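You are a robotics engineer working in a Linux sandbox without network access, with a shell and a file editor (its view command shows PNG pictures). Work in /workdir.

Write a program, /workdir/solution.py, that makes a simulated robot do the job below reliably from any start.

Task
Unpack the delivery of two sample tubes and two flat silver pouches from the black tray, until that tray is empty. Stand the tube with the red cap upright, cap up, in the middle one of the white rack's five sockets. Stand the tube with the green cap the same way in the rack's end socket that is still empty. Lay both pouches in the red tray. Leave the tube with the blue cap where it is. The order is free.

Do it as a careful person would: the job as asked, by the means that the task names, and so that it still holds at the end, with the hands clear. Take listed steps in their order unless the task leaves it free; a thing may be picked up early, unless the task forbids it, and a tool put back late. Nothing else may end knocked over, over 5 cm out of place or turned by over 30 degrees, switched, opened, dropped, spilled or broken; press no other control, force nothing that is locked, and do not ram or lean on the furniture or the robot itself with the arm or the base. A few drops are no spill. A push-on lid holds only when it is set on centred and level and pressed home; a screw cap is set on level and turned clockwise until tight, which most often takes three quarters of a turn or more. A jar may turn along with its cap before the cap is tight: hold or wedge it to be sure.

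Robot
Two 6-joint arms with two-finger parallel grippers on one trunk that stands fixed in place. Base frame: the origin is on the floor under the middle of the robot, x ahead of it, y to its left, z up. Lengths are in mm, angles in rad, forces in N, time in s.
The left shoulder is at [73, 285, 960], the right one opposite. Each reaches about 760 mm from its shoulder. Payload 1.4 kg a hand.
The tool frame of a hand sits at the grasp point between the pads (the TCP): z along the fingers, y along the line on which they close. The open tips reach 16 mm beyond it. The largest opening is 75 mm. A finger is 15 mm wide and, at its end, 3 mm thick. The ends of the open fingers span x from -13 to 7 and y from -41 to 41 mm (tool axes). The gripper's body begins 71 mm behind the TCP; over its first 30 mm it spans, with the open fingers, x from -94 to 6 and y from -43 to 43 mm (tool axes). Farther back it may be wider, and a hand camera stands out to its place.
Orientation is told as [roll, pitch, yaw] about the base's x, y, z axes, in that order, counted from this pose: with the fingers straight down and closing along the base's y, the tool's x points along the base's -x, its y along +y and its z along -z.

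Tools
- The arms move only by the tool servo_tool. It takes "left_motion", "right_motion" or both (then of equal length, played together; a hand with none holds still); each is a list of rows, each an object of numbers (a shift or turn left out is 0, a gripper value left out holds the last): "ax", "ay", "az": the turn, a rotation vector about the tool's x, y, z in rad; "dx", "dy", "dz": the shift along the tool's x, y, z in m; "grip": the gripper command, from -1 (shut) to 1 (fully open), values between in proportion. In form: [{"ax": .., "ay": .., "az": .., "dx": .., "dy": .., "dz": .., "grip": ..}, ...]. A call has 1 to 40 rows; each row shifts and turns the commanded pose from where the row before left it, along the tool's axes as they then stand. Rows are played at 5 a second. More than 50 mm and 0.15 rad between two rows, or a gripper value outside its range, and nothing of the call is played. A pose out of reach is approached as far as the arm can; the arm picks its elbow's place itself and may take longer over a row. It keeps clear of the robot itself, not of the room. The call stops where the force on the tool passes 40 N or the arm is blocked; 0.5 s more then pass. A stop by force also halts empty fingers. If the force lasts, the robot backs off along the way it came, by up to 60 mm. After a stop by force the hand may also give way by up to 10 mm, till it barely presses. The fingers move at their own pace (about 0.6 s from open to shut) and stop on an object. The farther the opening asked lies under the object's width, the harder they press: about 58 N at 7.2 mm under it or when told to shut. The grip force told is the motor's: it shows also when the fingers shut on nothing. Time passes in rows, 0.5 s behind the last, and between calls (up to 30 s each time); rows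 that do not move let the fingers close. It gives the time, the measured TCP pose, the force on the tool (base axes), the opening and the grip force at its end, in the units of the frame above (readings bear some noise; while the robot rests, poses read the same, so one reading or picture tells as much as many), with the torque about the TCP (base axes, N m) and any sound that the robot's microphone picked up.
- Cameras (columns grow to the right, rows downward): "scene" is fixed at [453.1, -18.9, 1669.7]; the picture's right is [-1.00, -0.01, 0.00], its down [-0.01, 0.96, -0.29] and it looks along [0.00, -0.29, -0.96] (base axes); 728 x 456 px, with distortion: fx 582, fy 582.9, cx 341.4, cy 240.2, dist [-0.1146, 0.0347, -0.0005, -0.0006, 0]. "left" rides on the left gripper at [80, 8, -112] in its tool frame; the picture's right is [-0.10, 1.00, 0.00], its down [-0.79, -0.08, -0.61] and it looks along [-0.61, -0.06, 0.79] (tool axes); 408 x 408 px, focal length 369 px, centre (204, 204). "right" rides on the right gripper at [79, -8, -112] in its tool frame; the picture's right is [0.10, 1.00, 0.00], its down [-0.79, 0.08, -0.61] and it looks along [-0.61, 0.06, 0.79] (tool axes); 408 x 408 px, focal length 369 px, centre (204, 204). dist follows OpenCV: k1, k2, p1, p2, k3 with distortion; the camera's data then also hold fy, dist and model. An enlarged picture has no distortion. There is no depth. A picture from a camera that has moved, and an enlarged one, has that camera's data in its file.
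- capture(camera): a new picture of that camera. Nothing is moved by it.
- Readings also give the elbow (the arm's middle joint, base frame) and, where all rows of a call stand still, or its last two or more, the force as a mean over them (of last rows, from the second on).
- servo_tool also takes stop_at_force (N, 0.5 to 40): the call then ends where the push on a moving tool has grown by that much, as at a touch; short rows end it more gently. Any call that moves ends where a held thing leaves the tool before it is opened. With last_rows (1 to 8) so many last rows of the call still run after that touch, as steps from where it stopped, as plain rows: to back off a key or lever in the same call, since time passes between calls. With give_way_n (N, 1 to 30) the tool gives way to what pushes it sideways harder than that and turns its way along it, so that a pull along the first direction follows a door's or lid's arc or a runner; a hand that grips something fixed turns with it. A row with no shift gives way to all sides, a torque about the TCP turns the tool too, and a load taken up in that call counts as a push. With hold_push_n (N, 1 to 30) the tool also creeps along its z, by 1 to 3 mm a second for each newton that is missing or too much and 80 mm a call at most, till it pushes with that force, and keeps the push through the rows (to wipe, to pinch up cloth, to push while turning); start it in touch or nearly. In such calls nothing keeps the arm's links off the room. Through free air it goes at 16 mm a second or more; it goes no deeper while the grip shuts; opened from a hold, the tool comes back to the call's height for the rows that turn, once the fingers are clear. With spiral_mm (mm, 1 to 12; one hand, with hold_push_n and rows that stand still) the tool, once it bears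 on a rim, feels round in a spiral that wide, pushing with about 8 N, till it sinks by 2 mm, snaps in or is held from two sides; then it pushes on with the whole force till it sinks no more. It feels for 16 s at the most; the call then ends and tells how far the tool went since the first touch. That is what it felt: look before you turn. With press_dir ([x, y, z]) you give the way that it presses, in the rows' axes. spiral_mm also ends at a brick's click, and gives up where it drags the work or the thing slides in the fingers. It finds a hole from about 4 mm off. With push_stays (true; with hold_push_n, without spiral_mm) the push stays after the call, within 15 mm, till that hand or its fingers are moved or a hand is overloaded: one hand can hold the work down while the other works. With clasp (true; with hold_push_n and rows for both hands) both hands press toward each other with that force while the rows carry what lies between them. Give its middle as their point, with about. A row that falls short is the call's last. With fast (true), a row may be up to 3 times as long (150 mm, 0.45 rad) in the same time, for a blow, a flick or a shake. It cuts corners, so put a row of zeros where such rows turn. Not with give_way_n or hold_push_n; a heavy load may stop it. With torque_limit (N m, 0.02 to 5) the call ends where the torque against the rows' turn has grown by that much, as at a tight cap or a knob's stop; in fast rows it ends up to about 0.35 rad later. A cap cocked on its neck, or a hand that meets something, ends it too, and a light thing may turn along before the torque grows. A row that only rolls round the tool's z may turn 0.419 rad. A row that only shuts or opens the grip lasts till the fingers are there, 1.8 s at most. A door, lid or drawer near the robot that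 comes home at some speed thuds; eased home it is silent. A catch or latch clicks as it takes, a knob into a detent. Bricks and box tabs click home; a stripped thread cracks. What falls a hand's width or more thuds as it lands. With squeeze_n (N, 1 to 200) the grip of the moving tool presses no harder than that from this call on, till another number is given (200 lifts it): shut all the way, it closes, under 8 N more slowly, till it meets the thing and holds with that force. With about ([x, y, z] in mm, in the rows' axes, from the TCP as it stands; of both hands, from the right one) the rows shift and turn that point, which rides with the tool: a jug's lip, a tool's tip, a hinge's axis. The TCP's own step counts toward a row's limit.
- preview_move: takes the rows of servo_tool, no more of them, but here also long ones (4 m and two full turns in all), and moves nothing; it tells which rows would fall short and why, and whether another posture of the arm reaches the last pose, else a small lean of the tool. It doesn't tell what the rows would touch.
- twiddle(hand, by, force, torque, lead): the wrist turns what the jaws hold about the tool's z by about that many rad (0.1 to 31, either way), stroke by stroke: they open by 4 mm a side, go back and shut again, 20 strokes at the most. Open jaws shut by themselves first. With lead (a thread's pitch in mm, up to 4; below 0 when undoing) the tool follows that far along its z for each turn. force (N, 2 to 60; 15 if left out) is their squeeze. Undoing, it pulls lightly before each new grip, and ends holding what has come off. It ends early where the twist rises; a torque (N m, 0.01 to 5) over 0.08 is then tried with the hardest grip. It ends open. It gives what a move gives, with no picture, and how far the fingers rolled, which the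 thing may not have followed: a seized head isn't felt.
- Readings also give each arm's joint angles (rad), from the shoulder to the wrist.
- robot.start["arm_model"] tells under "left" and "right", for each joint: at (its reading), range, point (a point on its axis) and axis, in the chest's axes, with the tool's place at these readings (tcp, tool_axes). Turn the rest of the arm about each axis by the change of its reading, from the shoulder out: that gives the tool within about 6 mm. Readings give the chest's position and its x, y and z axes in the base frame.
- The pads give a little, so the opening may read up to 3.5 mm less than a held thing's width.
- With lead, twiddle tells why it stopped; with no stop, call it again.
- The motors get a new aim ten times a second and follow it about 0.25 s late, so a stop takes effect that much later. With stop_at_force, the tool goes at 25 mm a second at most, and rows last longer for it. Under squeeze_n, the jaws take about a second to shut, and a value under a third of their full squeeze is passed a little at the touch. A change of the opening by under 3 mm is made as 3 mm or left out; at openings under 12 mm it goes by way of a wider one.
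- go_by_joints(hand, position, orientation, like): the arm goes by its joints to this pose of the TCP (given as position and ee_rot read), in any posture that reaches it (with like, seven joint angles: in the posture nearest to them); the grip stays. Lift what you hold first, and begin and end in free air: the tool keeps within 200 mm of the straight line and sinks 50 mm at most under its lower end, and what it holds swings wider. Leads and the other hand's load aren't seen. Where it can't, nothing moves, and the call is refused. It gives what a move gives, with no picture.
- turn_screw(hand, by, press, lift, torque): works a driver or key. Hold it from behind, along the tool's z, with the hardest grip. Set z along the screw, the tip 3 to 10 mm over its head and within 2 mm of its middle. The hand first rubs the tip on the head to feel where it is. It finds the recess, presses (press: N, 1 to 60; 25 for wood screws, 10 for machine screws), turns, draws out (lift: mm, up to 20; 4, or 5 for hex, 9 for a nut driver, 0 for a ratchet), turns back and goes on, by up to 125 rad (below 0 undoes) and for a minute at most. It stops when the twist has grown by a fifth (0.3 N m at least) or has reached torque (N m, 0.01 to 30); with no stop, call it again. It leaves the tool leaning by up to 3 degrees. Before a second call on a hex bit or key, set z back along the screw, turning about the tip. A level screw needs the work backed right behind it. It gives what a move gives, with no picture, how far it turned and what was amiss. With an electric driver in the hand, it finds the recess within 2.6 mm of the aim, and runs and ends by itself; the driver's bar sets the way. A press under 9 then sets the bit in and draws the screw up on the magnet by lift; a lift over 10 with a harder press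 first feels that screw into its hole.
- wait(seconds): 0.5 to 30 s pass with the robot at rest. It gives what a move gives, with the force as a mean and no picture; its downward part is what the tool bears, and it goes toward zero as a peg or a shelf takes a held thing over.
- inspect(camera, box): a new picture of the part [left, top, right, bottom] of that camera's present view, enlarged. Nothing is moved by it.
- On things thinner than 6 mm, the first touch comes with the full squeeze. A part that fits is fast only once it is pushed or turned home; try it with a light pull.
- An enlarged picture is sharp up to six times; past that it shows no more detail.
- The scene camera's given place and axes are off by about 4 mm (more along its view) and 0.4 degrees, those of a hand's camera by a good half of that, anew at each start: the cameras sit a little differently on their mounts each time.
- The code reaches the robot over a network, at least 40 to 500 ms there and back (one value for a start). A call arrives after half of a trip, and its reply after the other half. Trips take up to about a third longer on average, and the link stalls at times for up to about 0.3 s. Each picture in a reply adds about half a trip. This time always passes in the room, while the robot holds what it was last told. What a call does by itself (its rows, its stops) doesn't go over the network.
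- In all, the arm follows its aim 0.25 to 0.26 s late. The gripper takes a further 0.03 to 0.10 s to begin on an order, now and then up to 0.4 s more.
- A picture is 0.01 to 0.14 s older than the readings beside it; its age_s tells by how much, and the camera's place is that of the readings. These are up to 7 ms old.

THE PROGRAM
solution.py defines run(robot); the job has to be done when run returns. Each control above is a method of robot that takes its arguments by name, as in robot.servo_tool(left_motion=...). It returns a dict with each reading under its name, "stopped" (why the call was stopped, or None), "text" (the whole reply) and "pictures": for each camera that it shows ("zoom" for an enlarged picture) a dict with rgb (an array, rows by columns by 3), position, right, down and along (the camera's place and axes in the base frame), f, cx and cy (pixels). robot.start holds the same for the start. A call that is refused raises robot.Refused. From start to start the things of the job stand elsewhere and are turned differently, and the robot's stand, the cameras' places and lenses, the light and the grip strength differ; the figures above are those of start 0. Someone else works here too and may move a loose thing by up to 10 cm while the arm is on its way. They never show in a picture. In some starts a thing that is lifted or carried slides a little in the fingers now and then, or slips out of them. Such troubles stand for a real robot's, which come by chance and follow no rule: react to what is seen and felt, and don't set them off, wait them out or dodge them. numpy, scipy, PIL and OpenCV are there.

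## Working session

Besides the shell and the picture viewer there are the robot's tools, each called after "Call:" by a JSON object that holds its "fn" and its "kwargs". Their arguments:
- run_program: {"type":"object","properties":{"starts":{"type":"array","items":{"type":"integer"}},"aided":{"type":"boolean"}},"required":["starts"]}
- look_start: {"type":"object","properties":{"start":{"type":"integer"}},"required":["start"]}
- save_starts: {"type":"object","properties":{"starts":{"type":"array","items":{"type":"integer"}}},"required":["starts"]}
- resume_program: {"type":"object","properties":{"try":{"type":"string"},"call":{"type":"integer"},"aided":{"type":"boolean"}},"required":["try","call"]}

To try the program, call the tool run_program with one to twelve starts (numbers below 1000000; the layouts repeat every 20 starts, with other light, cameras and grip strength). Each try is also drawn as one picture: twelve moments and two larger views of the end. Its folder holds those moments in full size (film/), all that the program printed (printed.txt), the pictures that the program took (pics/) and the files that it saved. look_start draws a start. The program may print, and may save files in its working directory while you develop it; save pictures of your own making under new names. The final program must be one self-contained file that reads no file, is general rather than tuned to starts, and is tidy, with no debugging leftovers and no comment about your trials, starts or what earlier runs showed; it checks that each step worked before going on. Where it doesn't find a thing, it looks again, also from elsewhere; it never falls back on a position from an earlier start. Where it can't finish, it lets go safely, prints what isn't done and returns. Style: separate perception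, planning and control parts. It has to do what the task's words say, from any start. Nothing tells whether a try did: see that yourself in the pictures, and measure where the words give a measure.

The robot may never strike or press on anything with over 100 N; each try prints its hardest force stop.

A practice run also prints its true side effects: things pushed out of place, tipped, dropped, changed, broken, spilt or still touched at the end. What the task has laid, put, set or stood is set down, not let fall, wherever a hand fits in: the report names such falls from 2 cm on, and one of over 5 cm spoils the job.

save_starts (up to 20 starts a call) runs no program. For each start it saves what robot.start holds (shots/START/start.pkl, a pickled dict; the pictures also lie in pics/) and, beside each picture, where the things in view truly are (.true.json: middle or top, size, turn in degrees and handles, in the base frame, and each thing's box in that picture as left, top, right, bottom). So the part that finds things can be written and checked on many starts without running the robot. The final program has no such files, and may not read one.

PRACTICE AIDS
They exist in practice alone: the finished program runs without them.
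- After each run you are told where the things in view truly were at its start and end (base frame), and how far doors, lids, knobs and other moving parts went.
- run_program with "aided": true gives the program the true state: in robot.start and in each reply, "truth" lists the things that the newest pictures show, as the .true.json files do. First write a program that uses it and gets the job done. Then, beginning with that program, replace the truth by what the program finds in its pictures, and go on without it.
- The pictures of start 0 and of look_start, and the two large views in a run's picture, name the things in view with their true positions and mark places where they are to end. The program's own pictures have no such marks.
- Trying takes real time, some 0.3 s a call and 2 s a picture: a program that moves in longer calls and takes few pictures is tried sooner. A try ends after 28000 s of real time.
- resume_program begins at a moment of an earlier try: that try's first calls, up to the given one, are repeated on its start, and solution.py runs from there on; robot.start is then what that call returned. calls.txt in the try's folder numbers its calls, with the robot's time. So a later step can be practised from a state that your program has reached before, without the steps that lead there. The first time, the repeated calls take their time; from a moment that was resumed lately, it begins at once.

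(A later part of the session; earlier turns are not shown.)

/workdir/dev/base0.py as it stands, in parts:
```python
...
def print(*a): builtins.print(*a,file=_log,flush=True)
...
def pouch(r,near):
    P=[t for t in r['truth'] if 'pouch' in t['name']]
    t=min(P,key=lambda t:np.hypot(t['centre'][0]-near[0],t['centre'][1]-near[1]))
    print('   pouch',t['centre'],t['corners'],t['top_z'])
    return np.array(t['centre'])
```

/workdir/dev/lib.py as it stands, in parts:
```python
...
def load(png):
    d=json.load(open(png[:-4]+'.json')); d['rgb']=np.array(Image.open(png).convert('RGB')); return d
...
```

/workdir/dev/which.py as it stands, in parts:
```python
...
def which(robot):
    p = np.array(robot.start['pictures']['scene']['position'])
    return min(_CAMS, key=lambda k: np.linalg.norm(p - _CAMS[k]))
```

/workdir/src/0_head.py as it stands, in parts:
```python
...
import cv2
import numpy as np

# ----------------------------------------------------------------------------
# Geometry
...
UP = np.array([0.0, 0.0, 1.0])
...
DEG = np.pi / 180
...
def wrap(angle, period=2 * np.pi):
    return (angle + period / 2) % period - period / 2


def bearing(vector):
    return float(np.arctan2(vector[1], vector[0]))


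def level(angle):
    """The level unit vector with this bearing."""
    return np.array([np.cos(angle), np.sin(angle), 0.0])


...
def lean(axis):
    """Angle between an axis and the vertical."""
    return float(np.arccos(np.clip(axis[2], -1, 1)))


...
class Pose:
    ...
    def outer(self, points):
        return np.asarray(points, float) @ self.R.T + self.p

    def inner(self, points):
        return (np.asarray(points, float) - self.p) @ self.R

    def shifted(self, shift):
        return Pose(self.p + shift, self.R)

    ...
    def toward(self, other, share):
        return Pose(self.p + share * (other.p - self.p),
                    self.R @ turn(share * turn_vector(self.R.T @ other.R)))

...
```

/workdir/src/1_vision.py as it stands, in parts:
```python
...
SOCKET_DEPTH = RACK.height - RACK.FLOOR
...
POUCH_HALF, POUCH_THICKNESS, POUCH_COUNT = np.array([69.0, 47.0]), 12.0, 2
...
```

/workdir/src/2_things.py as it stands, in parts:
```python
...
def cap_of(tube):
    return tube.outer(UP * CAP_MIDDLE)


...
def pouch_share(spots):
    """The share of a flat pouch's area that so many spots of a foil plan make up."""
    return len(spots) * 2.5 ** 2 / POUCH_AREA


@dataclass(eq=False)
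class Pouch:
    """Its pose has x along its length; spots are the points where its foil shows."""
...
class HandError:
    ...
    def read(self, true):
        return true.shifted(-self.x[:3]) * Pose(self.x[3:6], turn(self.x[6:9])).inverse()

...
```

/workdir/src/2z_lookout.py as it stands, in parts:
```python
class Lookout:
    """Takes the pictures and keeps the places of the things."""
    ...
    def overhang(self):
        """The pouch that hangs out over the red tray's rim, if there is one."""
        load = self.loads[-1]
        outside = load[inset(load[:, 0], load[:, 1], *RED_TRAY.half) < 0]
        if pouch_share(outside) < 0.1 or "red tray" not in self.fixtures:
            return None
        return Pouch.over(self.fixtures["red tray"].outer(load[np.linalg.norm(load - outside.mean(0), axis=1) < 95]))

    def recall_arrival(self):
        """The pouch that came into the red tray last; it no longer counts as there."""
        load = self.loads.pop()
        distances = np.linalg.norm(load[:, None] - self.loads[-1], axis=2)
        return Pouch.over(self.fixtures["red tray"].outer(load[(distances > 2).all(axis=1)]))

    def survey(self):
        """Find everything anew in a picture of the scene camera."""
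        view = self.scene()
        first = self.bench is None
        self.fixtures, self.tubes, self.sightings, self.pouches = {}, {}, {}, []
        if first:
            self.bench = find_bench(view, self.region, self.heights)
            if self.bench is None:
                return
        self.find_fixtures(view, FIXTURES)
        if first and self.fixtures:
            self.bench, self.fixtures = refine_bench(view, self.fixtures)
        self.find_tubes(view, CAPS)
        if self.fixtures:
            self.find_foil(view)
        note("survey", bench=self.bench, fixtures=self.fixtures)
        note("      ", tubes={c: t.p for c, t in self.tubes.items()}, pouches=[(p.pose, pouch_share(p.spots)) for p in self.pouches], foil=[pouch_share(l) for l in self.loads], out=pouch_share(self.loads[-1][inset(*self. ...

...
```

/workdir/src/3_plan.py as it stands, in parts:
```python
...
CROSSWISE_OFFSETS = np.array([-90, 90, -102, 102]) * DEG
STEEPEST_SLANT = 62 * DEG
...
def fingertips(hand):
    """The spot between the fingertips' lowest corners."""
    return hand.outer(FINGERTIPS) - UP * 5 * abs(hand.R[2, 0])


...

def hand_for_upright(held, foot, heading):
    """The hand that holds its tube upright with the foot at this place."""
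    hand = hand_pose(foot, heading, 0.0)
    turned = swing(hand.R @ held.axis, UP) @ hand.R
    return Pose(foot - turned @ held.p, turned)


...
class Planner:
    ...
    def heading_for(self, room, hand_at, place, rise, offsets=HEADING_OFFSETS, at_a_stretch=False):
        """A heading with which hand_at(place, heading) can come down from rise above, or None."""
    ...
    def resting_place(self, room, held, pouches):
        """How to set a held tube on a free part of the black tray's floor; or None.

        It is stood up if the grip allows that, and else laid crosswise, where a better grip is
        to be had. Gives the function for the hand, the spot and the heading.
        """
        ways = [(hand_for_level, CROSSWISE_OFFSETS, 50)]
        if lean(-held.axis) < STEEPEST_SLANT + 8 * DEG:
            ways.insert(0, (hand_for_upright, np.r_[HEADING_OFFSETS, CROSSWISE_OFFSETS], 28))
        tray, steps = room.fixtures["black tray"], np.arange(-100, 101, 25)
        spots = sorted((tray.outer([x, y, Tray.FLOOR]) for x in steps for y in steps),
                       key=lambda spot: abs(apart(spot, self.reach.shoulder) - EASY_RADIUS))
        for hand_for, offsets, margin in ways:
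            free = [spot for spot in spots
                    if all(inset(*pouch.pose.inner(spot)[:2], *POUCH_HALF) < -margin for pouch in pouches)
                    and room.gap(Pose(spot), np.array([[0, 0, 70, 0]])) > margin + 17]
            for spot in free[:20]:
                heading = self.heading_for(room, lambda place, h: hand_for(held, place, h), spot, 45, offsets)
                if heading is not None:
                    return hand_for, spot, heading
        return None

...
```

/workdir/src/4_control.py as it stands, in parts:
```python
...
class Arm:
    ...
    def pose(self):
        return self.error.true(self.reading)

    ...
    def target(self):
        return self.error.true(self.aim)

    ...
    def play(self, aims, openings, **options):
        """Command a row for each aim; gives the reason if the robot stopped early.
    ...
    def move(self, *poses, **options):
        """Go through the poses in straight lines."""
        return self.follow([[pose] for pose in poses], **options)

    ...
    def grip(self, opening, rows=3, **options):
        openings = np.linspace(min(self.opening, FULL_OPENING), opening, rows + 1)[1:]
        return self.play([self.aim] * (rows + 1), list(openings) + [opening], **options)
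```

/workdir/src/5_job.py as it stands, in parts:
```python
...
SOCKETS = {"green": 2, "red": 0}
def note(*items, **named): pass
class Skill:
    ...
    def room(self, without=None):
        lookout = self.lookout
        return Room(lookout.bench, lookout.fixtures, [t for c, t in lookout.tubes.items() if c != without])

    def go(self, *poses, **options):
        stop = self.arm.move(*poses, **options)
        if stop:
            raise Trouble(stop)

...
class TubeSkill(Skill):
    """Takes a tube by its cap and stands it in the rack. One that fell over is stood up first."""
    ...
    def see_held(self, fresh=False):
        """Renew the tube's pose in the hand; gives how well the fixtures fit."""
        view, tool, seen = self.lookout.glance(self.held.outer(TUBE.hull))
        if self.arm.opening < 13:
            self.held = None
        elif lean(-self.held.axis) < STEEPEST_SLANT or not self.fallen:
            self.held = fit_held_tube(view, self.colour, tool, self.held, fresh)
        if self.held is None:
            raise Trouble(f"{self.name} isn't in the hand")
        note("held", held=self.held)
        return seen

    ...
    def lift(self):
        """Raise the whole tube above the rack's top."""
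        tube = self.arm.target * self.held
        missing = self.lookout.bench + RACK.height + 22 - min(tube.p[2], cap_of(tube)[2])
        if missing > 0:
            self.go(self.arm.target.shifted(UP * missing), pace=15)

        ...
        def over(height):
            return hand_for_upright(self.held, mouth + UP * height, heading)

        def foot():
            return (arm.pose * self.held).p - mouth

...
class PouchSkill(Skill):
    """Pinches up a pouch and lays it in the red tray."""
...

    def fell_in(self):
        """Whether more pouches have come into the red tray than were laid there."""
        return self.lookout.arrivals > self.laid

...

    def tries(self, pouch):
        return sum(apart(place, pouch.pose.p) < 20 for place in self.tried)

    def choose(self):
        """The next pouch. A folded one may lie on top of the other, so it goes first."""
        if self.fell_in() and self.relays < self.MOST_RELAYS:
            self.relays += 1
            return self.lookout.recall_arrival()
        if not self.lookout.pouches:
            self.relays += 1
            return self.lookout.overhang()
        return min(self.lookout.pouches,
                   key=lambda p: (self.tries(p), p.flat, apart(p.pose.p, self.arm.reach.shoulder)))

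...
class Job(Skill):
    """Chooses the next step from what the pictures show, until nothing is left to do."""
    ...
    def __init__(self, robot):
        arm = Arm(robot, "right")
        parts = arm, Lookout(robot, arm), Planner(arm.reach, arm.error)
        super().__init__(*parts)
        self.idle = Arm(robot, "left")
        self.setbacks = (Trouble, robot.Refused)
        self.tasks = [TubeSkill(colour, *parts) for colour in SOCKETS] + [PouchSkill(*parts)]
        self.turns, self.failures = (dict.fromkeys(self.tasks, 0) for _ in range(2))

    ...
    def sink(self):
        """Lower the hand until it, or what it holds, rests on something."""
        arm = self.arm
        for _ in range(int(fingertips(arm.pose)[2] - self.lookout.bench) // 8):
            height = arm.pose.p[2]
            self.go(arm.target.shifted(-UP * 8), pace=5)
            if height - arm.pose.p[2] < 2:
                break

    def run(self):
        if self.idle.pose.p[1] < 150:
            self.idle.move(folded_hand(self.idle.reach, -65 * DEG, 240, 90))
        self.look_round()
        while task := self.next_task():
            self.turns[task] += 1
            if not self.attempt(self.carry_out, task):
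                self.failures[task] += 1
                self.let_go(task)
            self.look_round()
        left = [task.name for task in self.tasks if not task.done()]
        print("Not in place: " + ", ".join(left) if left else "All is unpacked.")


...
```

```bash
cd /workdir; python3 - <<'E'
def sub(path, old, new, n=1):
    s=open(path).read(); assert s.count(old)>=1, (path, old); assert n!=1 or s.count(old)==1, (path, old, s.count(old)); open(path,'w').write(s.replace(old,new))
p='/workdir/src/3_plan.py'
sub(p,'''def hand_for_upright(''','''def by_cap(held):
    """Whether a tube is held by its cap, with the fingers slanting toward its foot."""
    return np.linalg.norm(cap_of(held)) < 22 and lean(-held.axis) < STEEPEST_SLANT + 12 * DEG


def hand_for_upright(''')
sub(p,'''        ways = [(hand_for_level, CROSSWISE_OFFSETS, 50)]
        if lean(-held.axis) < STEEPEST_SLANT + 8 * DEG:''','''        if "black tray" not in room.fixtures:
            return None
        ways = [(hand_for_level, CROSSWISE_OFFSETS, 50)]
        if by_cap(held):''')
p='/workdir/src/5_job.py'
sub(p,'elif lean(-self.held.axis) < STEEPEST_SLANT or not self.fallen:','elif by_cap(self.held) or not self.fallen:')
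s=open(p).read()
a=s.index('    def fell_in'); b=s.index('    def tries')
s=s[:a]+'''    def amiss(self):
        """A pouch in the red tray that is to be laid anew, since it fell in or hangs out."""
        lookout = self.lookout
        if self.relays >= self.MOST_RELAYS or "red tray" not in lookout.fixtures:
            return None
        return lookout.newcomer() if lookout.arrivals > self.laid else lookout.overhang()

    def done(self):
        lookout = self.lookout
        return (lookout.arrivals > 0 and max(self.laid, lookout.arrivals) >= POUCH_COUNT
                and not (lookout.pouches or lookout.overhang() or self.amiss()))

    def possible(self):
        return "red tray" in self.lookout.fixtures and bool(self.lookout.pouches or self.amiss())

'''+s[b:]
a=s.index('        if self.fell_in() and'); b=s.index('        return min(self.lookout.pouches')
s=s[:a]+'''        pouch = self.amiss()
        if pouch:
            self.lookout.recall(pouch)
            self.relays, self.laid = self.relays + 1, min(self.laid, self.lookout.arrivals)
            return pouch
'''+s[b:]
a=s.index('        for _ in range(int(fingertips(arm.pose)'); b=s.index('    def run(self)')
s=s[:a]+'''        while fingertips(arm.target)[2] > self.lookout.bench and arm.pose.p[2] < arm.target.p[2] + 8:
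            self.go(arm.target.shifted(-UP * 10), pace=6)

'''+s[b:]
s=s.replace("self.setbacks = (Trouble, robot.Refused)","self.setbacks = (Trouble, robot.Refused, np.linalg.LinAlgError, cv2.error)")
open(p,'w').write(s)
p='/workdir/src/2z_lookout.py'
s=open(p).read()
a=s.index('    def recall_arrival'); b=s.index('    def survey')
s=s[:a]+'''    def newcomer(self):
        """The pouch that came into the red tray last, as far as it shows."""
        spots = spots_apart(self.loads[-1], self.loads[-2])
        return Pouch.over(self.fixtures["red tray"].outer(spots)) if pouch_share(spots) > 0.05 else None

    def recall(self, pouch):
        """Count a pouch in the red tray as no longer there."""
        self.loads[-2:] = [spots_apart(self.loads[-1], self.fixtures["red tray"].inner(pouch.spots))]

'''+s[b:]
s=s.replace('''        return Pouch.over(self.fixtures["red tray"].outer(load[np.linalg.norm(load - outside.mean(0), axis=1) < 95]))
''','''        spots = load[np.linalg.norm(load - outside.mean(0), axis=1) < 95]
        return Pouch.over(self.fixtures["red tray"].outer(spots))
''')
open(p,'w').write(s)
sub('/workdir/src/2_things.py','''@dataclass(eq=False)
class Pouch''','''def spots_apart(spots, others):
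    """The spots that aren't among the others."""
    return spots[KDTree(others).query(spots)[0] > 2]


@dataclass(eq=False)
class Pouch''')
sub('/workdir/src/0_head.py','import numpy as np\n','import numpy as np\nfrom scipy.spatial import KDTree\n')
E
python3 -c "
from scipy.spatial import KDTree; import numpy as np
print(KDTree(np.zeros((0,3))).query(np.ones((2,3)))); print(KDTree(np.ones((2,3))).query(np.zeros((0,3))))"
cat > dev/p10.py <<'E'


# sabotage: tubes dropped once on the way; pouches dropped once over the red tray
_insert, _deliver = TubeSkill.insert, PouchSkill.deliver
_sab = {'done': set()}
def _bad_insert(sk):
    if sk.colour in _sab['done']: return _insert(sk)
    _sab['done'].add(sk.colour)
    arm, lk, rng = sk.arm, sk.lookout, _sab['rng']
    socket = lk.socket(SOCKETS[sk.colour]); mouth = socket + UP * SOCKET_DEPTH
    heading = sk.planner.heading_for(sk.room(), lambda foot, h: hand_for_upright(sk.held, foot, h), socket, 55, at_a_stretch=True)
    sk.lift()
    aside = level(heading + np.sign(wrap(bearing(arm.pose.p - mouth) - heading)) * 145 * DEG) * 45
    a, b, c = arm.target, hand_for_upright(sk.held, mouth + UP * 22, heading).shifted(aside), hand_for_upright(sk.held, mouth + UP * 30, heading)
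    s = rng.uniform(0.1, 1.25); note('DROP', sk.colour, s)
    poses = [a.toward(b, u) for u in np.linspace(0, 1, 9)[1:]] + [b.toward(c, u) for u in (.33, .66, 1)]
    k = int(s * 8)
    arm.play([arm.error.read(p) for p in poses], [0 if i < k else 34 for i in range(len(poses))])
    arm.grip(0); sk.see_held()
def _bad_moved(lk):
    if 'pouch' not in _sab['done'] and lk.arrivals == _sab['nth']:
        _sab['done'].add('pouch'); note('DROP pouch')
        lk.arm.move(lk.arm.target.shifted(UP * 70)); lk.arm.grip(40); lk.arm.grip(0); lk.arm.grip(40); lk.arm.grip(0)
    return _moved(lk)
_moved = Lookout.red_tray_moved
TubeSkill.insert, Lookout.red_tray_moved = _bad_insert, _bad_moved
def run(robot):
    st = which(robot); _sab['rng'] = np.random.default_rng(st); _sab['done'] = set(); _sab['nth'] = st % 2
    job = Job(robot)
    job.tasks = job.tasks[2:] if st in POUCH_STARTS else job.tasks[:2]
    job.run()
POUCH_STARTS = (3, 12, 17)
E
dev/build.sh dev/which.py dev/p10.py; python3 /tmp/t4.py 2>&1 | tail -1; sed -i 's/lk.foil_in_tray/lk.fixtures["red tray"].outer(lk.loads[-1])/g' /tmp/t4.py; python3 /tmp/t4.py 019_start26 019_start27 019_start28 019_start29 019_start30 019_start31
```

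```text
(array([inf, inf]), array([0, 0]))
(array([], dtype=float64), array([], dtype=int64))
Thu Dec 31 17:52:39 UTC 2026
ValueError: need at least one array to concatenate
019_start26 2 [(array([ 420., -598.]), np.float64(1.06)), (array([ 550., -600.]), np.float64(1.04))] 0.0
019_start26 210 [] 0.76
019_start27 3 [(array([ 430., -503.]), np.float64(1.06)), (array([ 560., -503.]), np.float64(1.06))] 0.0
019_start27 101 [] 1.07
019_start28 3 [(array([ 428., -548.]), np.float64(1.06)), (array([ 558., -550.]), np.float64(1.03))] 0.0
019_start28 107 [] 1.07
019_start29 3 [(array([ 482., -503.]), np.float64(1.07)), (array([ 612., -503.]), np.float64(1.05))] 0.0
019_start29 97 [] 0.81
019_start30 2 [(array([ 415., -592.]), np.float64(1.06)), (array([ 545., -592.]), np.float64(1.04))] 0.0
019_start30 94 [] 0.89
019_start31 2 [(array([ 425., -600.]), np.float64(1.06)), (array([ 555., -603.]), np.float64(1.04))] 0.0
019_start31 95 [] 1.09
```

Call:
{"fn": "run_program", "kwargs": {"starts": [0,1,2,3,4,5,6,7,8,9,12,17], "aided": true}}

```text
start 0: the program ran to its end; ended at 302 s after 153 calls; force stops 0; side effects: none; picture: runs/022_start0/film.png
truly, at the start (base frame, mm): suspension tube middle [600.0, -410.0, 786.0], turned 0.0 degrees; tube rack third socket top [540.0, -300.0, 745.0], turned 0.0 degrees; suspension tube middle [480.0, -410.0, 786.0], turned 0.0 degrees; tube rack fifth socket top [620.0, -300.0, 745.0], turned 0.0 degrees; sample pouch middle [475.0, -550.0, 750.0]; tested tray middle [508.0, -150.0, 755.0], turned 94.0 degrees; sample pouch middle [605.0, -550.0, 750.0]; particle sizer power switch middle [485.0, 60.0, 820.0], turned to 7.0 degrees (shut -7.0, open 7.0); suspension tube middle [460.0, -300.0, 787.0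], turned 0.0 degrees; waste hose middle [405.0, 66.0, 641.0]; tube rack middle [540.0, -300.0, 760.0], turned 0.0 degrees; accessory tray middle [540.0, -500.0, 754.0], turned 0.0 degrees; supply hose middle [382.0, 175.0, 609.0]
truly, at the end (base frame, mm): suspension tube middle [536.0, -283.0, 787.0], turned -84.0 degrees; tube rack third socket top [536.0, -284.0, 745.0], turned 9.0 degrees; suspension tube middle [449.0, -428.0, 755.0], turned -160.0 degrees; tube rack fifth socket top [615.0, -272.0, 745.0], turned 9.0 degrees; sample pouch middle [515.0, -533.0, 749.0]; tested tray middle [508.0, -150.0, 755.0], turned 94.0 degrees; sample pouch middle [640.0, -507.0, 750.0]; particle sizer power switch middle [485.0, 60.0, 820.0], turned to 7.0 degrees (shut -7.0, open 7.0); suspension tube middle [457.0, -296.0, 787.0], turned 8.0 degrees; waste hose middle [405.0, 66.0, 641.0]; accessory tray middle [570.0, -469.0, 754.0], turned 13.0 degrees
truly, parts that move: particle sizer power switch turns from -7 (shut) to 7 (open) degrees: 7 at the start, 7 to 7 on the way, 7 at the end
Setback: the tube with the green cap isn't in the hand
Setback: the tube with the green cap isn't where it was expected
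Setback: the tube with the green cap isn't where it was expected
Setback: the tube with the green cap isn't where it was expected
Setback: the tube with the red cap isn't in the hand
Setback: the tube with the green cap isn't where it was expected
Setback: the tube with the green cap isn't where it was expected
Setback: the tube with the green cap isn't in the hand
Setback: the tube with the green cap isn't where it was expected
Not in place: the tube with the green cap

start 1: the program ran to its end; ended at 529 s after 246 calls; force stops 0; side effects: none; picture: runs/022_start1/film.png
truly, at the start (base frame, mm): suspension tube middle [600.0, -360.0, 786.0], turned 0.0 degrees; tube rack third socket top [540.0, -250.0, 745.0], turned 0.0 degrees; suspension tube middle [480.0, -360.0, 786.0], turned 0.0 degrees; tube rack fifth socket top [620.0, -250.0, 745.0], turned 0.0 degrees; sample pouch middle [475.0, -500.0, 750.0]; tested tray middle [543.0, -127.0, 755.0], turned 5.0 degrees; sample pouch middle [605.0, -500.0, 750.0]; suspension tube middle [460.0, -250.0, 787.0], turned 0.0 degrees; accessory tray middle [540.0, -450.0, 754.0], turned 0.0 degrees; particle sizer power switch middle [485.0, 110.0, 820.0], turned to 7.0 degrees (shut -7.0, open 7.0); tube rack middle [540.0, -250.0, 760.0], turned 0.0 degrees; waste hose middle [405.0, 116.0, 641.0]; supply hose middle [382.0, 225.0, 609.0]; computer mouse middle [620.0, -730.0, 759.0], turned -70.0 degrees; particle sizer bath lid middle [521.0, 238.0, 1197.0], turned to -0.0 degrees (shut 0.0, open 95.0)
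truly, at the end (base frame, mm): suspension tube middle [542.0, -248.0, 787.0], turned 119.0 degrees; suspension tube middle [511.0, -388.0, 755.0], turned -4.0 degrees; tube rack fifth socket top [620.0, -250.0, 745.0], turned 0.0 degrees; sample pouch middle [475.0, -497.0, 750.0]; tested tray middle [543.0, -127.0, 755.0], turned 5.0 degrees; sample pouch middle [604.0, -499.0, 750.0]; particle sizer power switch middle [485.0, 110.0, 820.0], turned to 7.0 degrees (shut -7.0, open 7.0); suspension tube middle [460.0, -250.0, 787.0], turned 0.0 degrees; accessory tray middle [537.0, -448.0, 754.0], turned 0.0 degrees; particle sizer bath lid middle [521.0, 238.0, 1197.0], turned to -0.0 degrees (shut 0.0, open 95.0); waste hose middle [405.0, 116.0, 641.0]
truly, parts that move: particle sizer power switch turns from -7 (shut) to 7 (open) degrees: 7 at the start, 7 to 7 on the way, 7 at the end; particle sizer bath lid turns from 0 (shut) to 95 (open) degrees: -0 at the start, -0 to -0 on the way, -0 at the end
Setback: the tube with the green cap isn't in the hand
Setback: the tube with the green cap isn't where it was expected
Setback: the tube with the green cap isn't where it was expected
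Setback: the tube with the green cap isn't where it was expected
Setback: the tube with the red cap isn't in the hand
Setback: the tube with the red cap isn't where it was expected
Setback: the tube with the red cap isn't where it was expected
Setback: the tube with the red cap isn't where it was expected
Setback: the tube with the green cap isn't where it was expected
Setback: the tube with the green cap isn't where it was expected
Setback: the tube with the green cap isn't where it was expected
Setback: the tube with the green cap isn't where it was expected
Setback: the tube with the red cap isn't where it was expected
Setback: the tube with the red cap isn't where it was expected
Setback: the tube with the red cap isn't where it was expected
Not in place: the tube with the green cap

start 2: the program ran to its end; ended at 190 s after 102 calls; force stops 0; side effects: none; picture: runs/022_start2/film.png
truly, at the start (base frame, mm): suspension tube middle [550.0, -410.0, 786.0], turned 0.0 degrees; tube rack third socket top [490.0, -300.0, 745.0], turned 0.0 degrees; suspension tube middle [430.0, -410.0, 786.0], turned 0.0 degrees; tube rack fifth socket top [570.0, -300.0, 745.0], turned 0.0 degrees; sample pouch middle [425.0, -550.0, 750.0]; tested tray middle [520.0, -143.0, 755.0], turned -10.0 degrees; sample pouch middle [555.0, -550.0, 750.0]; particle sizer power switch middle [435.0, 60.0, 820.0], turned to 7.0 degrees (shut -7.0, open 7.0); suspension tube middle [410.0, -300.0, 787.0], turned 0.0 degrees; waste hose middle [355.0, 66.0, 641.0]; accessory tray middle [490.0, -500.0, 754.0], turned 0.0 degrees; tube rack middle [490.0, -300.0, 760.0], turned 0.0 degrees; supply hose middle [332.0, 175.0, 609.0]; particle sizer bath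 lid middle [471.0, 188.0, 1197.0], turned to -0.0 degrees (shut 0.0, open 95.0)
truly, at the end (base frame, mm): suspension tube middle [489.0, -300.0, 787.0], turned -141.0 degrees; tube rack third socket top [490.0, -300.0, 745.0], turned 0.0 degrees; suspension tube middle [570.0, -300.0, 787.0], turned 25.0 degrees; tube rack fifth socket top [570.0, -300.0, 745.0], turned 0.0 degrees; sample pouch middle [425.0, -550.0, 750.0]; tested tray middle [520.0, -143.0, 755.0], turned -10.0 degrees; sample pouch middle [555.0, -550.0, 750.0]; suspension tube middle [410.0, -300.0, 787.0], turned 0.0 degrees; particle sizer power switch middle [435.0, 60.0, 820.0], turned to 7.0 degrees (shut -7.0, open 7.0); accessory tray middle [490.0, -500.0, 754.0], turned 0.0 degrees; particle sizer bath lid middle [471.0, 188.0, 1197.0], turned to -0.0 degrees (shut 0.0, open 95.0); tube rack middle [490.0, -300.0, 760.0], turned 0.0 degrees; waste hose middle [355.0, 66.0, 641.0]; supply hose middle [332.0, 175.0, 609.0]
truly, parts that move: particle sizer power switch turns from -7 (shut) to 7 (open) degrees: 7 at the start, 7 to 7 on the way, 7 at the end; particle sizer bath lid turns from 0 (shut) to 95 (open) degrees: -0 at the start, -0 to -0 on the way, -0 at the end
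Setback: the tube with the green cap isn't in the hand
Setback: the tube with the red cap isn't in the hand
All is unpacked.

start 3: the program ran to its end; ended at 214 s after 82 calls; force stops 0; side effects: none; picture: runs/022_start3/film.png
truly, at the start (base frame, mm): suspension tube middle [600.0, -410.0, 786.0], turned 0.0 degrees; tube rack third socket top [540.0, -300.0, 745.0], turned 0.0 degrees; suspension tube middle [480.0, -410.0, 786.0], turned 0.0 degrees; tube rack fifth socket top [620.0, -300.0, 745.0], turned 0.0 degrees; sample pouch middle [475.0, -550.0, 750.0]; tested tray middle [484.0, -137.0, 755.0], turned 174.0 degrees; sample pouch middle [605.0, -550.0, 750.0]; particle sizer drain key middle [402.0, 105.0, 925.0], slid to -0.0 (shut 0.0, open 3.0); particle sizer power switch middle [485.0, 60.0, 820.0], turned to 7.0 degrees (shut -7.0, open 7.0); suspension tube middle [460.0, -300.0, 787.0], turned 0.0 degrees; tube rack middle [540.0, -300.0, 760.0], turned 0.0 degrees; waste hose middle [405.0, 66.0, 641.0]; accessory tray middle [540.0, -500.0, 754.0], turned 0.0 degrees; supply hose middle [382.0, 175.0, 609.0]
truly, at the end (base frame, mm): suspension tube middle [600.0, -410.0, 786.0], turned 0.0 degrees; tube rack third socket top [540.0, -300.0, 745.0], turned 0.0 degrees; suspension tube middle [480.0, -410.0, 786.0], turned 0.0 degrees; tube rack fifth socket top [620.0, -300.0, 745.0], turned 0.0 degrees; sample pouch middle [473.0, -155.0, 759.0]; tested tray middle [484.0, -137.0, 755.0], turned 174.0 degrees; sample pouch middle [487.0, -108.0, 780.0]; particle sizer drain key middle [402.0, 105.0, 925.0], slid to -0.0 (shut 0.0, open 3.0); suspension tube middle [460.0, -300.0, 787.0], turned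 0.0 degrees; particle sizer power switch middle [485.0, 60.0, 820.0], turned to 7.0 degrees (shut -7.0, open 7.0); accessory tray middle [540.0, -500.0, 754.0], turned 0.0 degrees; tube rack middle [540.0, -300.0, 760.0], turned 0.0 degrees; waste hose middle [405.0, 66.0, 641.0]
truly, parts that move: particle sizer drain key slides from 0 (shut) to 3 (open) mm: -0 at the start, -0 to -0 on the way, -0 at the end; particle sizer power switch turns from -7 (shut) to 7 (open) degrees: 7 at the start, 7 to 7 on the way, 7 at the end; hot plate heat dial turns from 0 (shut) to 180 (open) degrees: 0 at the start, 0 to 0 on the way, 0 at the end
All is unpacked.

start 4: the program ran to its end; ended at 379 s after 147 calls; force stops 0; side effects: none; picture: runs/022_start4/film.png
truly, at the start (base frame, mm): suspension tube middle [600.0, -410.0, 786.0], turned 0.0 degrees; tube rack third socket top [540.0, -300.0, 745.0], turned 0.0 degrees; suspension tube middle [480.0, -410.0, 786.0], turned 0.0 degrees; tube rack fifth socket top [620.0, -300.0, 745.0], turned 0.0 degrees; sample pouch middle [475.0, -550.0, 750.0]; tested tray middle [558.0, -160.0, 755.0], turned -85.0 degrees; sample pouch middle [605.0, -550.0, 750.0]; suspension tube middle [460.0, -300.0, 787.0], turned 0.0 degrees; particle sizer power switch middle [485.0, 60.0, 820.0], turned to 7.0 degrees (shut -7.0, open 7.0); tube rack middle [540.0, -300.0, 760.0], turned 0.0 degrees; waste hose middle [405.0, 66.0, 641.0]; accessory tray middle [540.0, -500.0, 754.0], turned 0.0 degrees; supply hose middle [382.0, 175.0, 609.0]; particle sizer bath lid middle [521.0, 188.0, 1197.0], turned to -0.0 degrees (shut 0.0, open 95.0)
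truly, at the end (base frame, mm): suspension tube middle [541.0, -297.0, 787.0], turned -149.0 degrees; tube rack third socket top [540.0, -298.0, 745.0], turned 1.0 degrees; suspension tube middle [638.0, -339.0, 751.0], turned -88.0 degrees; tube rack fifth socket top [620.0, -297.0, 745.0], turned 1.0 degrees; sample pouch middle [475.0, -550.0, 750.0]; tested tray middle [558.0, -160.0, 755.0], turned -85.0 degrees; sample pouch middle [605.0, -551.0, 750.0]; suspension tube middle [460.0, -300.0, 787.0], turned 1.0 degrees; particle sizer power switch middle [485.0, 60.0, 820.0], turned to 7.0 degrees (shut -7.0, open 7.0); accessory tray middle [540.0, -501.0, 754.0], turned 0.0 degrees; particle sizer bath lid middle [521.0, 188.0, 1197.0], turned to -0.0 degrees (shut 0.0, open 95.0); waste hose middle [405.0, 66.0, 641.0]; tube rack middle [540.0, -298.0, 760.0], turned 1.0 degrees
truly, parts that move: particle sizer power switch turns from -7 (shut) to 7 (open) degrees: 7 at the start, 7 to 7 on the way, 7 at the end; particle sizer bath lid turns from 0 (shut) to 95 (open) degrees: -0 at the start, -0 to -0 on the way, -0 at the end
Setback: the tube with the green cap isn't in the hand
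Setback: the tube with the green cap isn't where it was expected
Setback: the tube with the green cap isn't where it was expected
Setback: the tube with the green cap isn't where it was expected
Setback: the tube with the red cap isn't in the hand
Setback: the tube with the green cap isn't in the hand
Setback: there is no way to grip the tube with the green cap
Setback: there is no way to grip the tube with the green cap
Setback: there is no way to grip the tube with the green cap
Not in place: the tube with the green cap

start 5: the program ran to its end; ended at 288 s after 148 calls; force stops 0; side effects: none; picture: runs/022_start5/film.png
truly, at the start (base frame, mm): suspension tube middle [550.0, -410.0, 786.0], turned 0.0 degrees; tube rack third socket top [490.0, -300.0, 745.0], turned 0.0 degrees; suspension tube middle [430.0, -410.0, 786.0], turned 0.0 degrees; tube rack fifth socket top [570.0, -300.0, 745.0], turned 0.0 degrees; sample pouch middle [425.0, -550.0, 750.0]; tested tray middle [487.0, -155.0, 755.0], turned -163.0 degrees; sample pouch middle [555.0, -550.0, 750.0]; particle sizer drain key middle [352.0, 105.0, 925.0], slid to -0.0 (shut 0.0, open 3.0); particle sizer power switch middle [435.0, 60.0, 820.0], turned to 7.0 degrees (shut -7.0, open 7.0); suspension tube middle [410.0, -300.0, 787.0], turned 0.0 degrees; accessory tray middle [490.0, -500.0, 754.0], turned 0.0 degrees; tube rack middle [490.0, -300.0, 760.0], turned 0.0 degrees; waste hose middle [355.0, 66.0, 641.0]; supply hose middle [332.0, 175.0, 609.0]
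truly, at the end (base frame, mm): suspension tube middle [490.0, -297.0, 787.0], turned 106.0 degrees; tube rack third socket top [490.0, -297.0, 745.0], turned 0.0 degrees; suspension tube middle [607.0, -337.0, 751.0], turned -89.0 degrees; tube rack fifth socket top [570.0, -298.0, 745.0], turned 0.0 degrees; sample pouch middle [425.0, -550.0, 750.0]; tested tray middle [487.0, -155.0, 755.0], turned -163.0 degrees; sample pouch middle [555.0, -550.0, 750.0]; particle sizer drain key middle [352.0, 105.0, 925.0], slid to -0.0 (shut 0.0, open 3.0); particle sizer power switch middle [435.0, 60.0, 820.0], turned to 7.0 degrees (shut -7.0, open 7.0); suspension tube middle [410.0, -297.0, 787.0], turned 0.0 degrees; accessory tray middle [490.0, -501.0, 754.0], turned 0.0 degrees; tube rack middle [490.0, -297.0, 760.0], turned 0.0 degrees; waste hose middle [355.0, 66.0, 641.0]; supply hose middle [332.0, 175.0, 609.0]
truly, parts that move: particle sizer drain key slides from 0 (shut) to 3 (open) mm: -0 at the start, -0 to -0 on the way, -0 at the end; particle sizer power switch turns from -7 (shut) to 7 (open) degrees: 7 at the start, 7 to 7 on the way, 7 at the end
Setback: the tube with the green cap isn't in the hand
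Setback: the tube with the green cap isn't where it was expected
Setback: the tube with the green cap isn't where it was expected
Setback: the tube with the green cap isn't where it was expected
Setback: the tube with the red cap isn't in the hand
Setback: the tube with the green cap isn't where it was expected
Setback: the tube with the green cap isn't where it was expected
Setback: the tube with the green cap isn't where it was expected
Setback: the tube with the green cap isn't where it was expected
Not in place: the tube with the green cap

start 6: the program ran to its end; ended at 790 s after 416 calls; force stops 0; side effects: none; picture: runs/022_start6/film.png
truly, at the start (base frame, mm): suspension tube middle [550.0, -460.0, 786.0], turned 0.0 degrees; tube rack third socket top [490.0, -350.0, 745.0], turned 0.0 degrees; suspension tube middle [430.0, -460.0, 786.0], turned 0.0 degrees; tube rack fifth socket top [570.0, -350.0, 745.0], turned 0.0 degrees; sample pouch middle [425.0, -600.0, 750.0]; tested tray middle [461.0, -185.0, 755.0], turned -178.0 degrees; sample pouch middle [555.0, -600.0, 750.0]; particle sizer cell door middle [369.0, 372.0, 962.0], turned to -0.0 degrees (shut 0.0, open 100.0); suspension tube middle [410.0, -350.0, 787.0], turned 0.0 degrees; particle sizer run key middle [352.0, 96.0, 925.0], slid to -0.0 (shut 0.0, open 3.0); tube rack middle [490.0, -350.0, 760.0], turned 0.0 degrees; particle sizer bath lid middle [471.0, 138.0, 1197.0], turned to -0.0 degrees (shut 0.0, open 95.0); particle sizer drain key middle [352.0, 55.0, 925.0], slid to -0.0 (shut 0.0, open 3.0); accessory tray middle [490.0, -550.0, 754.0], turned 0.0 degrees; particle sizer power switch middle [435.0, 10.0, 820.0], turned to 7.0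 degrees (shut -7.0, open 7.0)
truly, at the end (base frame, mm): suspension tube middle [485.0, -472.0, 786.0], turned 108.0 degrees; tube rack third socket top [515.0, -357.0, 745.0], turned 1.0 degrees; suspension tube middle [529.0, -443.0, 755.0], turned 157.0 degrees; tube rack fifth socket top [595.0, -356.0, 745.0], turned 1.0 degrees; sample pouch middle [418.0, -593.0, 750.0]; tested tray middle [461.0, -185.0, 755.0], turned -178.0 degrees; sample pouch middle [554.0, -596.0, 749.0]; particle sizer cell door middle [369.0, 372.0, 962.0], turned to -0.0 degrees (shut 0.0, open 100.0); particle sizer run key middle [352.0, 96.0, 925.0], slid to -0.0 (shut 0.0, open 3.0); suspension tube middle [434.0, -356.0, 787.0], turned 17.0 degrees; particle sizer bath lid middle [471.0, 138.0, 1197.0], turned to -0.0 degrees (shut 0.0, open 95.0); particle sizer drain key middle [352.0, 55.0, 925.0], slid to -0.0 (shut 0.0, open 3.0); accessory tray middle [480.0, -540.0, 754.0], turned 1.0 degrees; tube rack middle [515.0, -357.0, 760.0], turned 1.0 degrees; particle sizer power switch middle [435.0, 10.0, 820.0], turned to 7.0 degrees (shut -7.0, open 7.0)
truly, parts that move: particle sizer cell door turns from 0 (shut) to 100 (open) degrees: -0 at the start, -0 to -0 on the way, -0 at the end; particle sizer run key slides from 0 (shut) to 3 (open) mm: -0 at the start, -0 to -0 on the way, -0 at the end; particle sizer bath lid turns from 0 (shut) to 95 (open) degrees: -0 at the start, -0 to -0 on the way, -0 at the end; particle sizer drain key slides from 0 (shut) to 3 (open) mm: -0 at the start, -0 to -0 on the way, -0 at the end; particle sizer power switch turns from -7 (shut) to 7 (open) degrees: 7 at the start, 7 to 7 on the way, 7 at the end
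Setback: the tube with the green cap isn't in the hand
Setback: the tube with the green cap isn't where it was expected
Setback: the tube with the green cap isn't in the hand
Setback: the tube with the green cap isn't in the hand
Setback: the tube with the red cap isn't where it was expected
Setback: the tube with the red cap isn't in the hand
Setback: the tube with the red cap isn't where it was expected
Setback: the tube with the red cap isn't where it was expected
Looking again: there is no free spot for the tube with the green cap
Setback: there is no free spot for the tube with the green cap
Setback: there is no free spot for the tube with the green cap
Looking again: there is no free spot for the tube with the green cap
Setback: there is no free spot for the tube with the green cap
Setback: there is no free spot for the tube with the green cap
Setback: the tube with the green cap isn't in the hand
Setback: the tube with the red cap isn't where it was expected
Setback: the tube with the red cap isn't where it was expected
Setback: the tube with the red cap isn't in the hand
Not in place: the tube with the green cap, the tube with the red cap

start 7: the program ran to its end; ended at 564 s after 254 calls; force stops 0; side effects: none; picture: runs/022_start7/film.png
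truly, at the start (base frame, mm): suspension tube middle [550.0, -360.0, 786.0], turned 0.0 degrees; tube rack third socket top [490.0, -250.0, 745.0], turned 0.0 degrees; suspension tube middle [430.0, -360.0, 786.0], turned 0.0 degrees; tube rack fifth socket top [570.0, -250.0, 745.0], turned 0.0 degrees; sample pouch middle [425.0, -500.0, 750.0]; tested tray middle [502.0, -102.0, 755.0], turned -9.0 degrees; sample pouch middle [555.0, -500.0, 750.0]; suspension tube middle [410.0, -250.0, 787.0], turned 0.0 degrees; particle sizer power switch middle [435.0, 110.0, 820.0], turned to 7.0 degrees (shut -7.0, open 7.0); tube rack middle [490.0, -250.0, 760.0], turned 0.0 degrees; accessory tray middle [490.0, -450.0, 754.0], turned 0.0 degrees; waste hose middle [355.0, 116.0, 641.0]; supply hose middle [332.0, 225.0, 609.0]
truly, at the end (base frame, mm): suspension tube middle [504.0, -252.0, 787.0], turned 153.0 degrees; tube rack third socket top [502.0, -252.0, 745.0], turned 0.0 degrees; suspension tube middle [584.0, -251.0, 787.0], turned -12.0 degrees; tube rack fifth socket top [582.0, -253.0, 745.0], turned 0.0 degrees; sample pouch middle [433.0, -504.0, 751.0]; tested tray middle [502.0, -102.0, 755.0], turned -9.0 degrees; sample pouch middle [559.0, -501.0, 750.0]; particle sizer power switch middle [435.0, 110.0, 820.0], turned to 7.0 degrees (shut -7.0, open 7.0); suspension tube middle [422.0, -250.0, 787.0], turned 8.0 degrees; accessory tray middle [496.0, -450.0, 754.0], turned -1.0 degrees; waste hose middle [355.0, 116.0, 641.0]
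truly, parts that move: particle sizer power switch turns from -7 (shut) to 7 (open) degrees: 7 at the start, 7 to 7 on the way, 7 at the end
Setback: the tube with the green cap isn't in the hand
Setback: the tube with the green cap isn't where it was expected
Setback: the tube with the green cap isn't in the hand
Setback: the tube with the red cap isn't in the hand
All is unpacked.

start 8: the program ran to its end; ended at 174 s after 102 calls; force stops 0; side effects: none; picture: runs/022_start8/film.png
truly, at the start (base frame, mm): suspension tube middle [550.0, -410.0, 786.0], turned 0.0 degrees; tube rack third socket top [490.0, -300.0, 745.0], turned 0.0 degrees; suspension tube middle [430.0, -410.0, 786.0], turned 0.0 degrees; tube rack fifth socket top [570.0, -300.0, 745.0], turned 0.0 degrees; sample pouch middle [425.0, -550.0, 750.0]; tested tray middle [483.0, -139.0, 755.0], turned -171.0 degrees; sample pouch middle [555.0, -550.0, 750.0]; particle sizer power switch middle [435.0, 60.0, 820.0], turned to 7.0 degrees (shut -7.0, open 7.0); suspension tube middle [410.0, -300.0, 787.0], turned 0.0 degrees; tube rack middle [490.0, -300.0, 760.0], turned 0.0 degrees; waste hose middle [355.0, 66.0, 641.0]; accessory tray middle [490.0, -500.0, 754.0], turned 0.0 degrees; supply hose middle [332.0, 175.0, 609.0]
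truly, at the end (base frame, mm): suspension tube middle [491.0, -301.0, 787.0], turned 104.0 degrees; tube rack third socket top [490.0, -300.0, 745.0], turned 0.0 degrees; suspension tube middle [572.0, -299.0, 787.0], turned 16.0 degrees; tube rack fifth socket top [570.0, -300.0, 745.0], turned 0.0 degrees; sample pouch middle [425.0, -551.0, 749.0]; tested tray middle [483.0, -139.0, 755.0], turned -171.0 degrees; sample pouch middle [555.0, -550.0, 750.0]; particle sizer power switch middle [435.0, 60.0, 820.0], turned to 7.0 degrees (shut -7.0, open 7.0); suspension tube middle [410.0, -300.0, 787.0], turned 0.0 degrees; accessory tray middle [490.0, -500.0, 754.0], turned 0.0 degrees; tube rack middle [490.0, -300.0, 760.0], turned 0.0 degrees; waste hose middle [355.0, 66.0, 641.0]; supply hose middle [332.0, 175.0, 609.0]
truly, parts that move: particle sizer power switch turns from -7 (shut) to 7 (open) degrees: 7 at the start, 7 to 7 on the way, 7 at the end
Setback: the tube with the green cap isn't in the hand
Setback: the tube with the red cap isn't in the hand
All is unpacked.

start 9: the program ran to its end; ended at 245 s after 133 calls; force stops 0; side effects: none; picture: runs/022_start9/film.png
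truly, at the start (base frame, mm): suspension tube middle [600.0, -360.0, 786.0], turned 0.0 degrees; tube rack third socket top [540.0, -250.0, 745.0], turned 0.0 degrees; suspension tube middle [480.0, -360.0, 786.0], turned 0.0 degrees; tube rack fifth socket top [620.0, -250.0, 745.0], turned 0.0 degrees; sample pouch middle [475.0, -500.0, 750.0]; tested tray middle [476.0, -104.0, 755.0], turned 90.0 degrees; sample pouch middle [605.0, -500.0, 750.0]; suspension tube middle [460.0, -250.0, 787.0], turned 0.0 degrees; particle sizer power switch middle [485.0, 110.0, 820.0], turned to 7.0 degrees (shut -7.0, open 7.0); tube rack middle [540.0, -250.0, 760.0], turned 0.0 degrees; accessory tray middle [540.0, -450.0, 754.0], turned 0.0 degrees; waste hose middle [405.0, 116.0, 641.0]; particle sizer bath lid middle [521.0, 238.0, 1197.0], turned to -0.0 degrees (shut 0.0, open 95.0); supply hose middle [382.0, 225.0, 609.0]
truly, at the end (base frame, mm): suspension tube middle [485.0, -324.0, 755.0], turned 84.0 degrees; tube rack third socket top [540.0, -248.0, 745.0], turned 1.0 degrees; suspension tube middle [621.0, -286.0, 751.0], turned -87.0 degrees; tube rack fifth socket top [620.0, -246.0, 745.0], turned 1.0 degrees; sample pouch middle [475.0, -500.0, 750.0]; tested tray middle [476.0, -104.0, 755.0], turned 90.0 degrees; sample pouch middle [605.0, -500.0, 750.0]; accessory tray middle [540.0, -451.0, 754.0], turned 0.0 degrees; computer mouse middle [620.0, -730.0, 759.0], turned -70.0 degrees; suspension tube middle [460.0, -249.0, 787.0], turned 1.0 degrees; tube rack middle [540.0, -248.0, 760.0], turned 1.0 degrees; particle sizer power switch middle [485.0, 110.0, 820.0], turned to 7.0 degrees (shut -7.0, open 7.0); hot plate heat dial middle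 [868.0, -785.0, 796.0], turned to 0.0 degrees (shut 0.0, open 180.0); particle sizer bath lid middle [521.0, 238.0, 1197.0], turned to -0.0 degrees (shut 0.0, open 95.0); waste hose middle [405.0, 116.0, 641.0]
truly, parts that move: particle sizer power switch turns from -7 (shut) to 7 (open) degrees: 7 at the start, 7 to 7 on the way, 7 at the end; particle sizer bath lid turns from 0 (shut) to 95 (open) degrees: -0 at the start, -0 to -0 on the way, -0 at the end; hot plate heat dial turns from 0 (shut) to 180 (open) degrees: 0 at the start, 0 to 0 on the way, 0 at the end
Setback: the tube with the green cap isn't in the hand
Setback: the tube with the green cap isn't where it seemed to be
Setback: the tube with the red cap isn't in the hand
Setback: the tube with the red cap isn't where it was expected
Setback: the tube with the red cap isn't where it was expected
Setback: the tube with the red cap isn't where it was expected
Setback: the tube with the red cap isn't where it was expected
Setback: the tube with the red cap isn't where it was expected
Setback: the tube with the red cap isn't where it was expected
Setback: the tube with the red cap isn't where it was expected
Not in place: the tube with the green cap, the tube with the red cap

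start 12: the program ran to its end; ended at 208 s after 81 calls; force stops 0; side effects: none; picture: runs/022_start12/film.png
truly, at the start (base frame, mm): suspension tube middle [600.0, -410.0, 786.0], turned 0.0 degrees; tube rack third socket top [540.0, -300.0, 745.0], turned 0.0 degrees; suspension tube middle [480.0, -410.0, 786.0], turned 0.0 degrees; tube rack fifth socket top [620.0, -300.0, 745.0], turned 0.0 degrees; sample pouch middle [475.0, -550.0, 750.0]; tested tray middle [554.0, -135.0, 755.0], turned 176.0 degrees; sample pouch middle [605.0, -550.0, 750.0]; suspension tube middle [460.0, -300.0, 787.0], turned 0.0 degrees; particle sizer power switch middle [485.0, 60.0, 820.0], turned to 7.0 degrees (shut -7.0, open 7.0); tube rack middle [540.0, -300.0, 760.0], turned 0.0 degrees; waste hose middle [405.0, 66.0, 641.0]; accessory tray middle [540.0, -500.0, 754.0], turned 0.0 degrees; supply hose middle [382.0, 175.0, 609.0]; particle sizer bath lid middle [521.0, 188.0, 1197.0], turned to -0.0 degrees (shut 0.0, open 95.0)
truly, at the end (base frame, mm): suspension tube middle [600.0, -410.0, 786.0], turned 0.0 degrees; tube rack third socket top [540.0, -300.0, 745.0], turned 0.0 degrees; suspension tube middle [480.0, -410.0, 786.0], turned 0.0 degrees; tube rack fifth socket top [620.0, -300.0, 745.0], turned 0.0 degrees; sample pouch middle [537.0, -162.0, 760.0]; tested tray middle [553.0, -139.0, 755.0], turned 177.0 degrees; sample pouch middle [565.0, -106.0, 770.0]; suspension tube middle [460.0, -300.0, 787.0], turned 0.0 degrees; particle sizer power switch middle [485.0, 60.0, 820.0], turned to 7.0 degrees (shut -7.0, open 7.0); accessory tray middle [540.0, -500.0, 754.0], turned 0.0 degrees; particle sizer bath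 lid middle [521.0, 188.0, 1197.0], turned to -0.0 degrees (shut 0.0, open 95.0); waste hose middle [405.0, 66.0, 641.0]; tube rack middle [540.0, -300.0, 760.0], turned 0.0 degrees
truly, parts that move: particle sizer power switch turns from -7 (shut) to 7 (open) degrees: 7 at the start, 7 to 7 on the way, 7 at the end; particle sizer bath lid turns from 0 (shut) to 95 (open) degrees: -0 at the start, -0 to -0 on the way, -0 at the end; hot plate heat dial turns from 0 (shut) to 180 (open) degrees: 0 at the start, 0 to 0 on the way, 0 at the end
All is unpacked.

start 17: the program ran to its end; ended at 184 s after 80 calls; force stops 0; side effects: none; picture: runs/022_start17/film.png
truly, at the start (base frame, mm): suspension tube middle [550.0, -360.0, 786.0], turned 0.0 degrees; tube rack third socket top [490.0, -250.0, 745.0], turned 0.0 degrees; suspension tube middle [430.0, -360.0, 786.0], turned 0.0 degrees; tube rack fifth socket top [570.0, -250.0, 745.0], turned 0.0 degrees; sample pouch middle [425.0, -500.0, 750.0]; tested tray middle [455.0, -127.0, 755.0], turned 180.0 degrees; sample pouch middle [555.0, -500.0, 750.0]; suspension tube middle [410.0, -250.0, 787.0], turned 0.0 degrees; particle sizer power switch middle [435.0, 110.0, 820.0], turned to 7.0 degrees (shut -7.0, open 7.0); tube rack middle [490.0, -250.0, 760.0], turned 0.0 degrees; accessory tray middle [490.0, -450.0, 754.0], turned 0.0 degrees; waste hose middle [355.0, 116.0, 641.0]; supply hose middle [332.0, 225.0, 609.0]; particle sizer bath lid middle [471.0, 238.0, 1197.0], turned to -0.0 degrees (shut 0.0, open 95.0)
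truly, at the end (base frame, mm): suspension tube middle [550.0, -360.0, 786.0], turned 0.0 degrees; tube rack third socket top [490.0, -250.0, 745.0], turned 0.0 degrees; suspension tube middle [430.0, -360.0, 786.0], turned 0.0 degrees; tube rack fifth socket top [570.0, -250.0, 745.0], turned 0.0 degrees; sample pouch middle [463.0, -152.0, 758.0]; tested tray middle [455.0, -127.0, 755.0], turned 180.0 degrees; sample pouch middle [485.0, -111.0, 763.0]; particle sizer power switch middle [435.0, 110.0, 820.0], turned to 7.0 degrees (shut -7.0, open 7.0); suspension tube middle [410.0, -250.0, 787.0], turned 0.0 degrees; accessory tray middle [490.0, -450.0, 754.0], turned 0.0 degrees; particle sizer bath lid middle [471.0, 238.0, 1197.0], turned to -0.0 degrees (shut 0.0, open 95.0); waste hose middle [355.0, 116.0, 641.0]; tube rack middle [490.0, -250.0, 760.0], turned 0.0 degrees
truly, parts that move: particle sizer power switch turns from -7 (shut) to 7 (open) degrees: 7 at the start, 7 to 7 on the way, 7 at the end; particle sizer bath lid turns from 0 (shut) to 95 (open) degrees: -0 at the start, -0 to -0 on the way, -0 at the end
All is unpacked.
```

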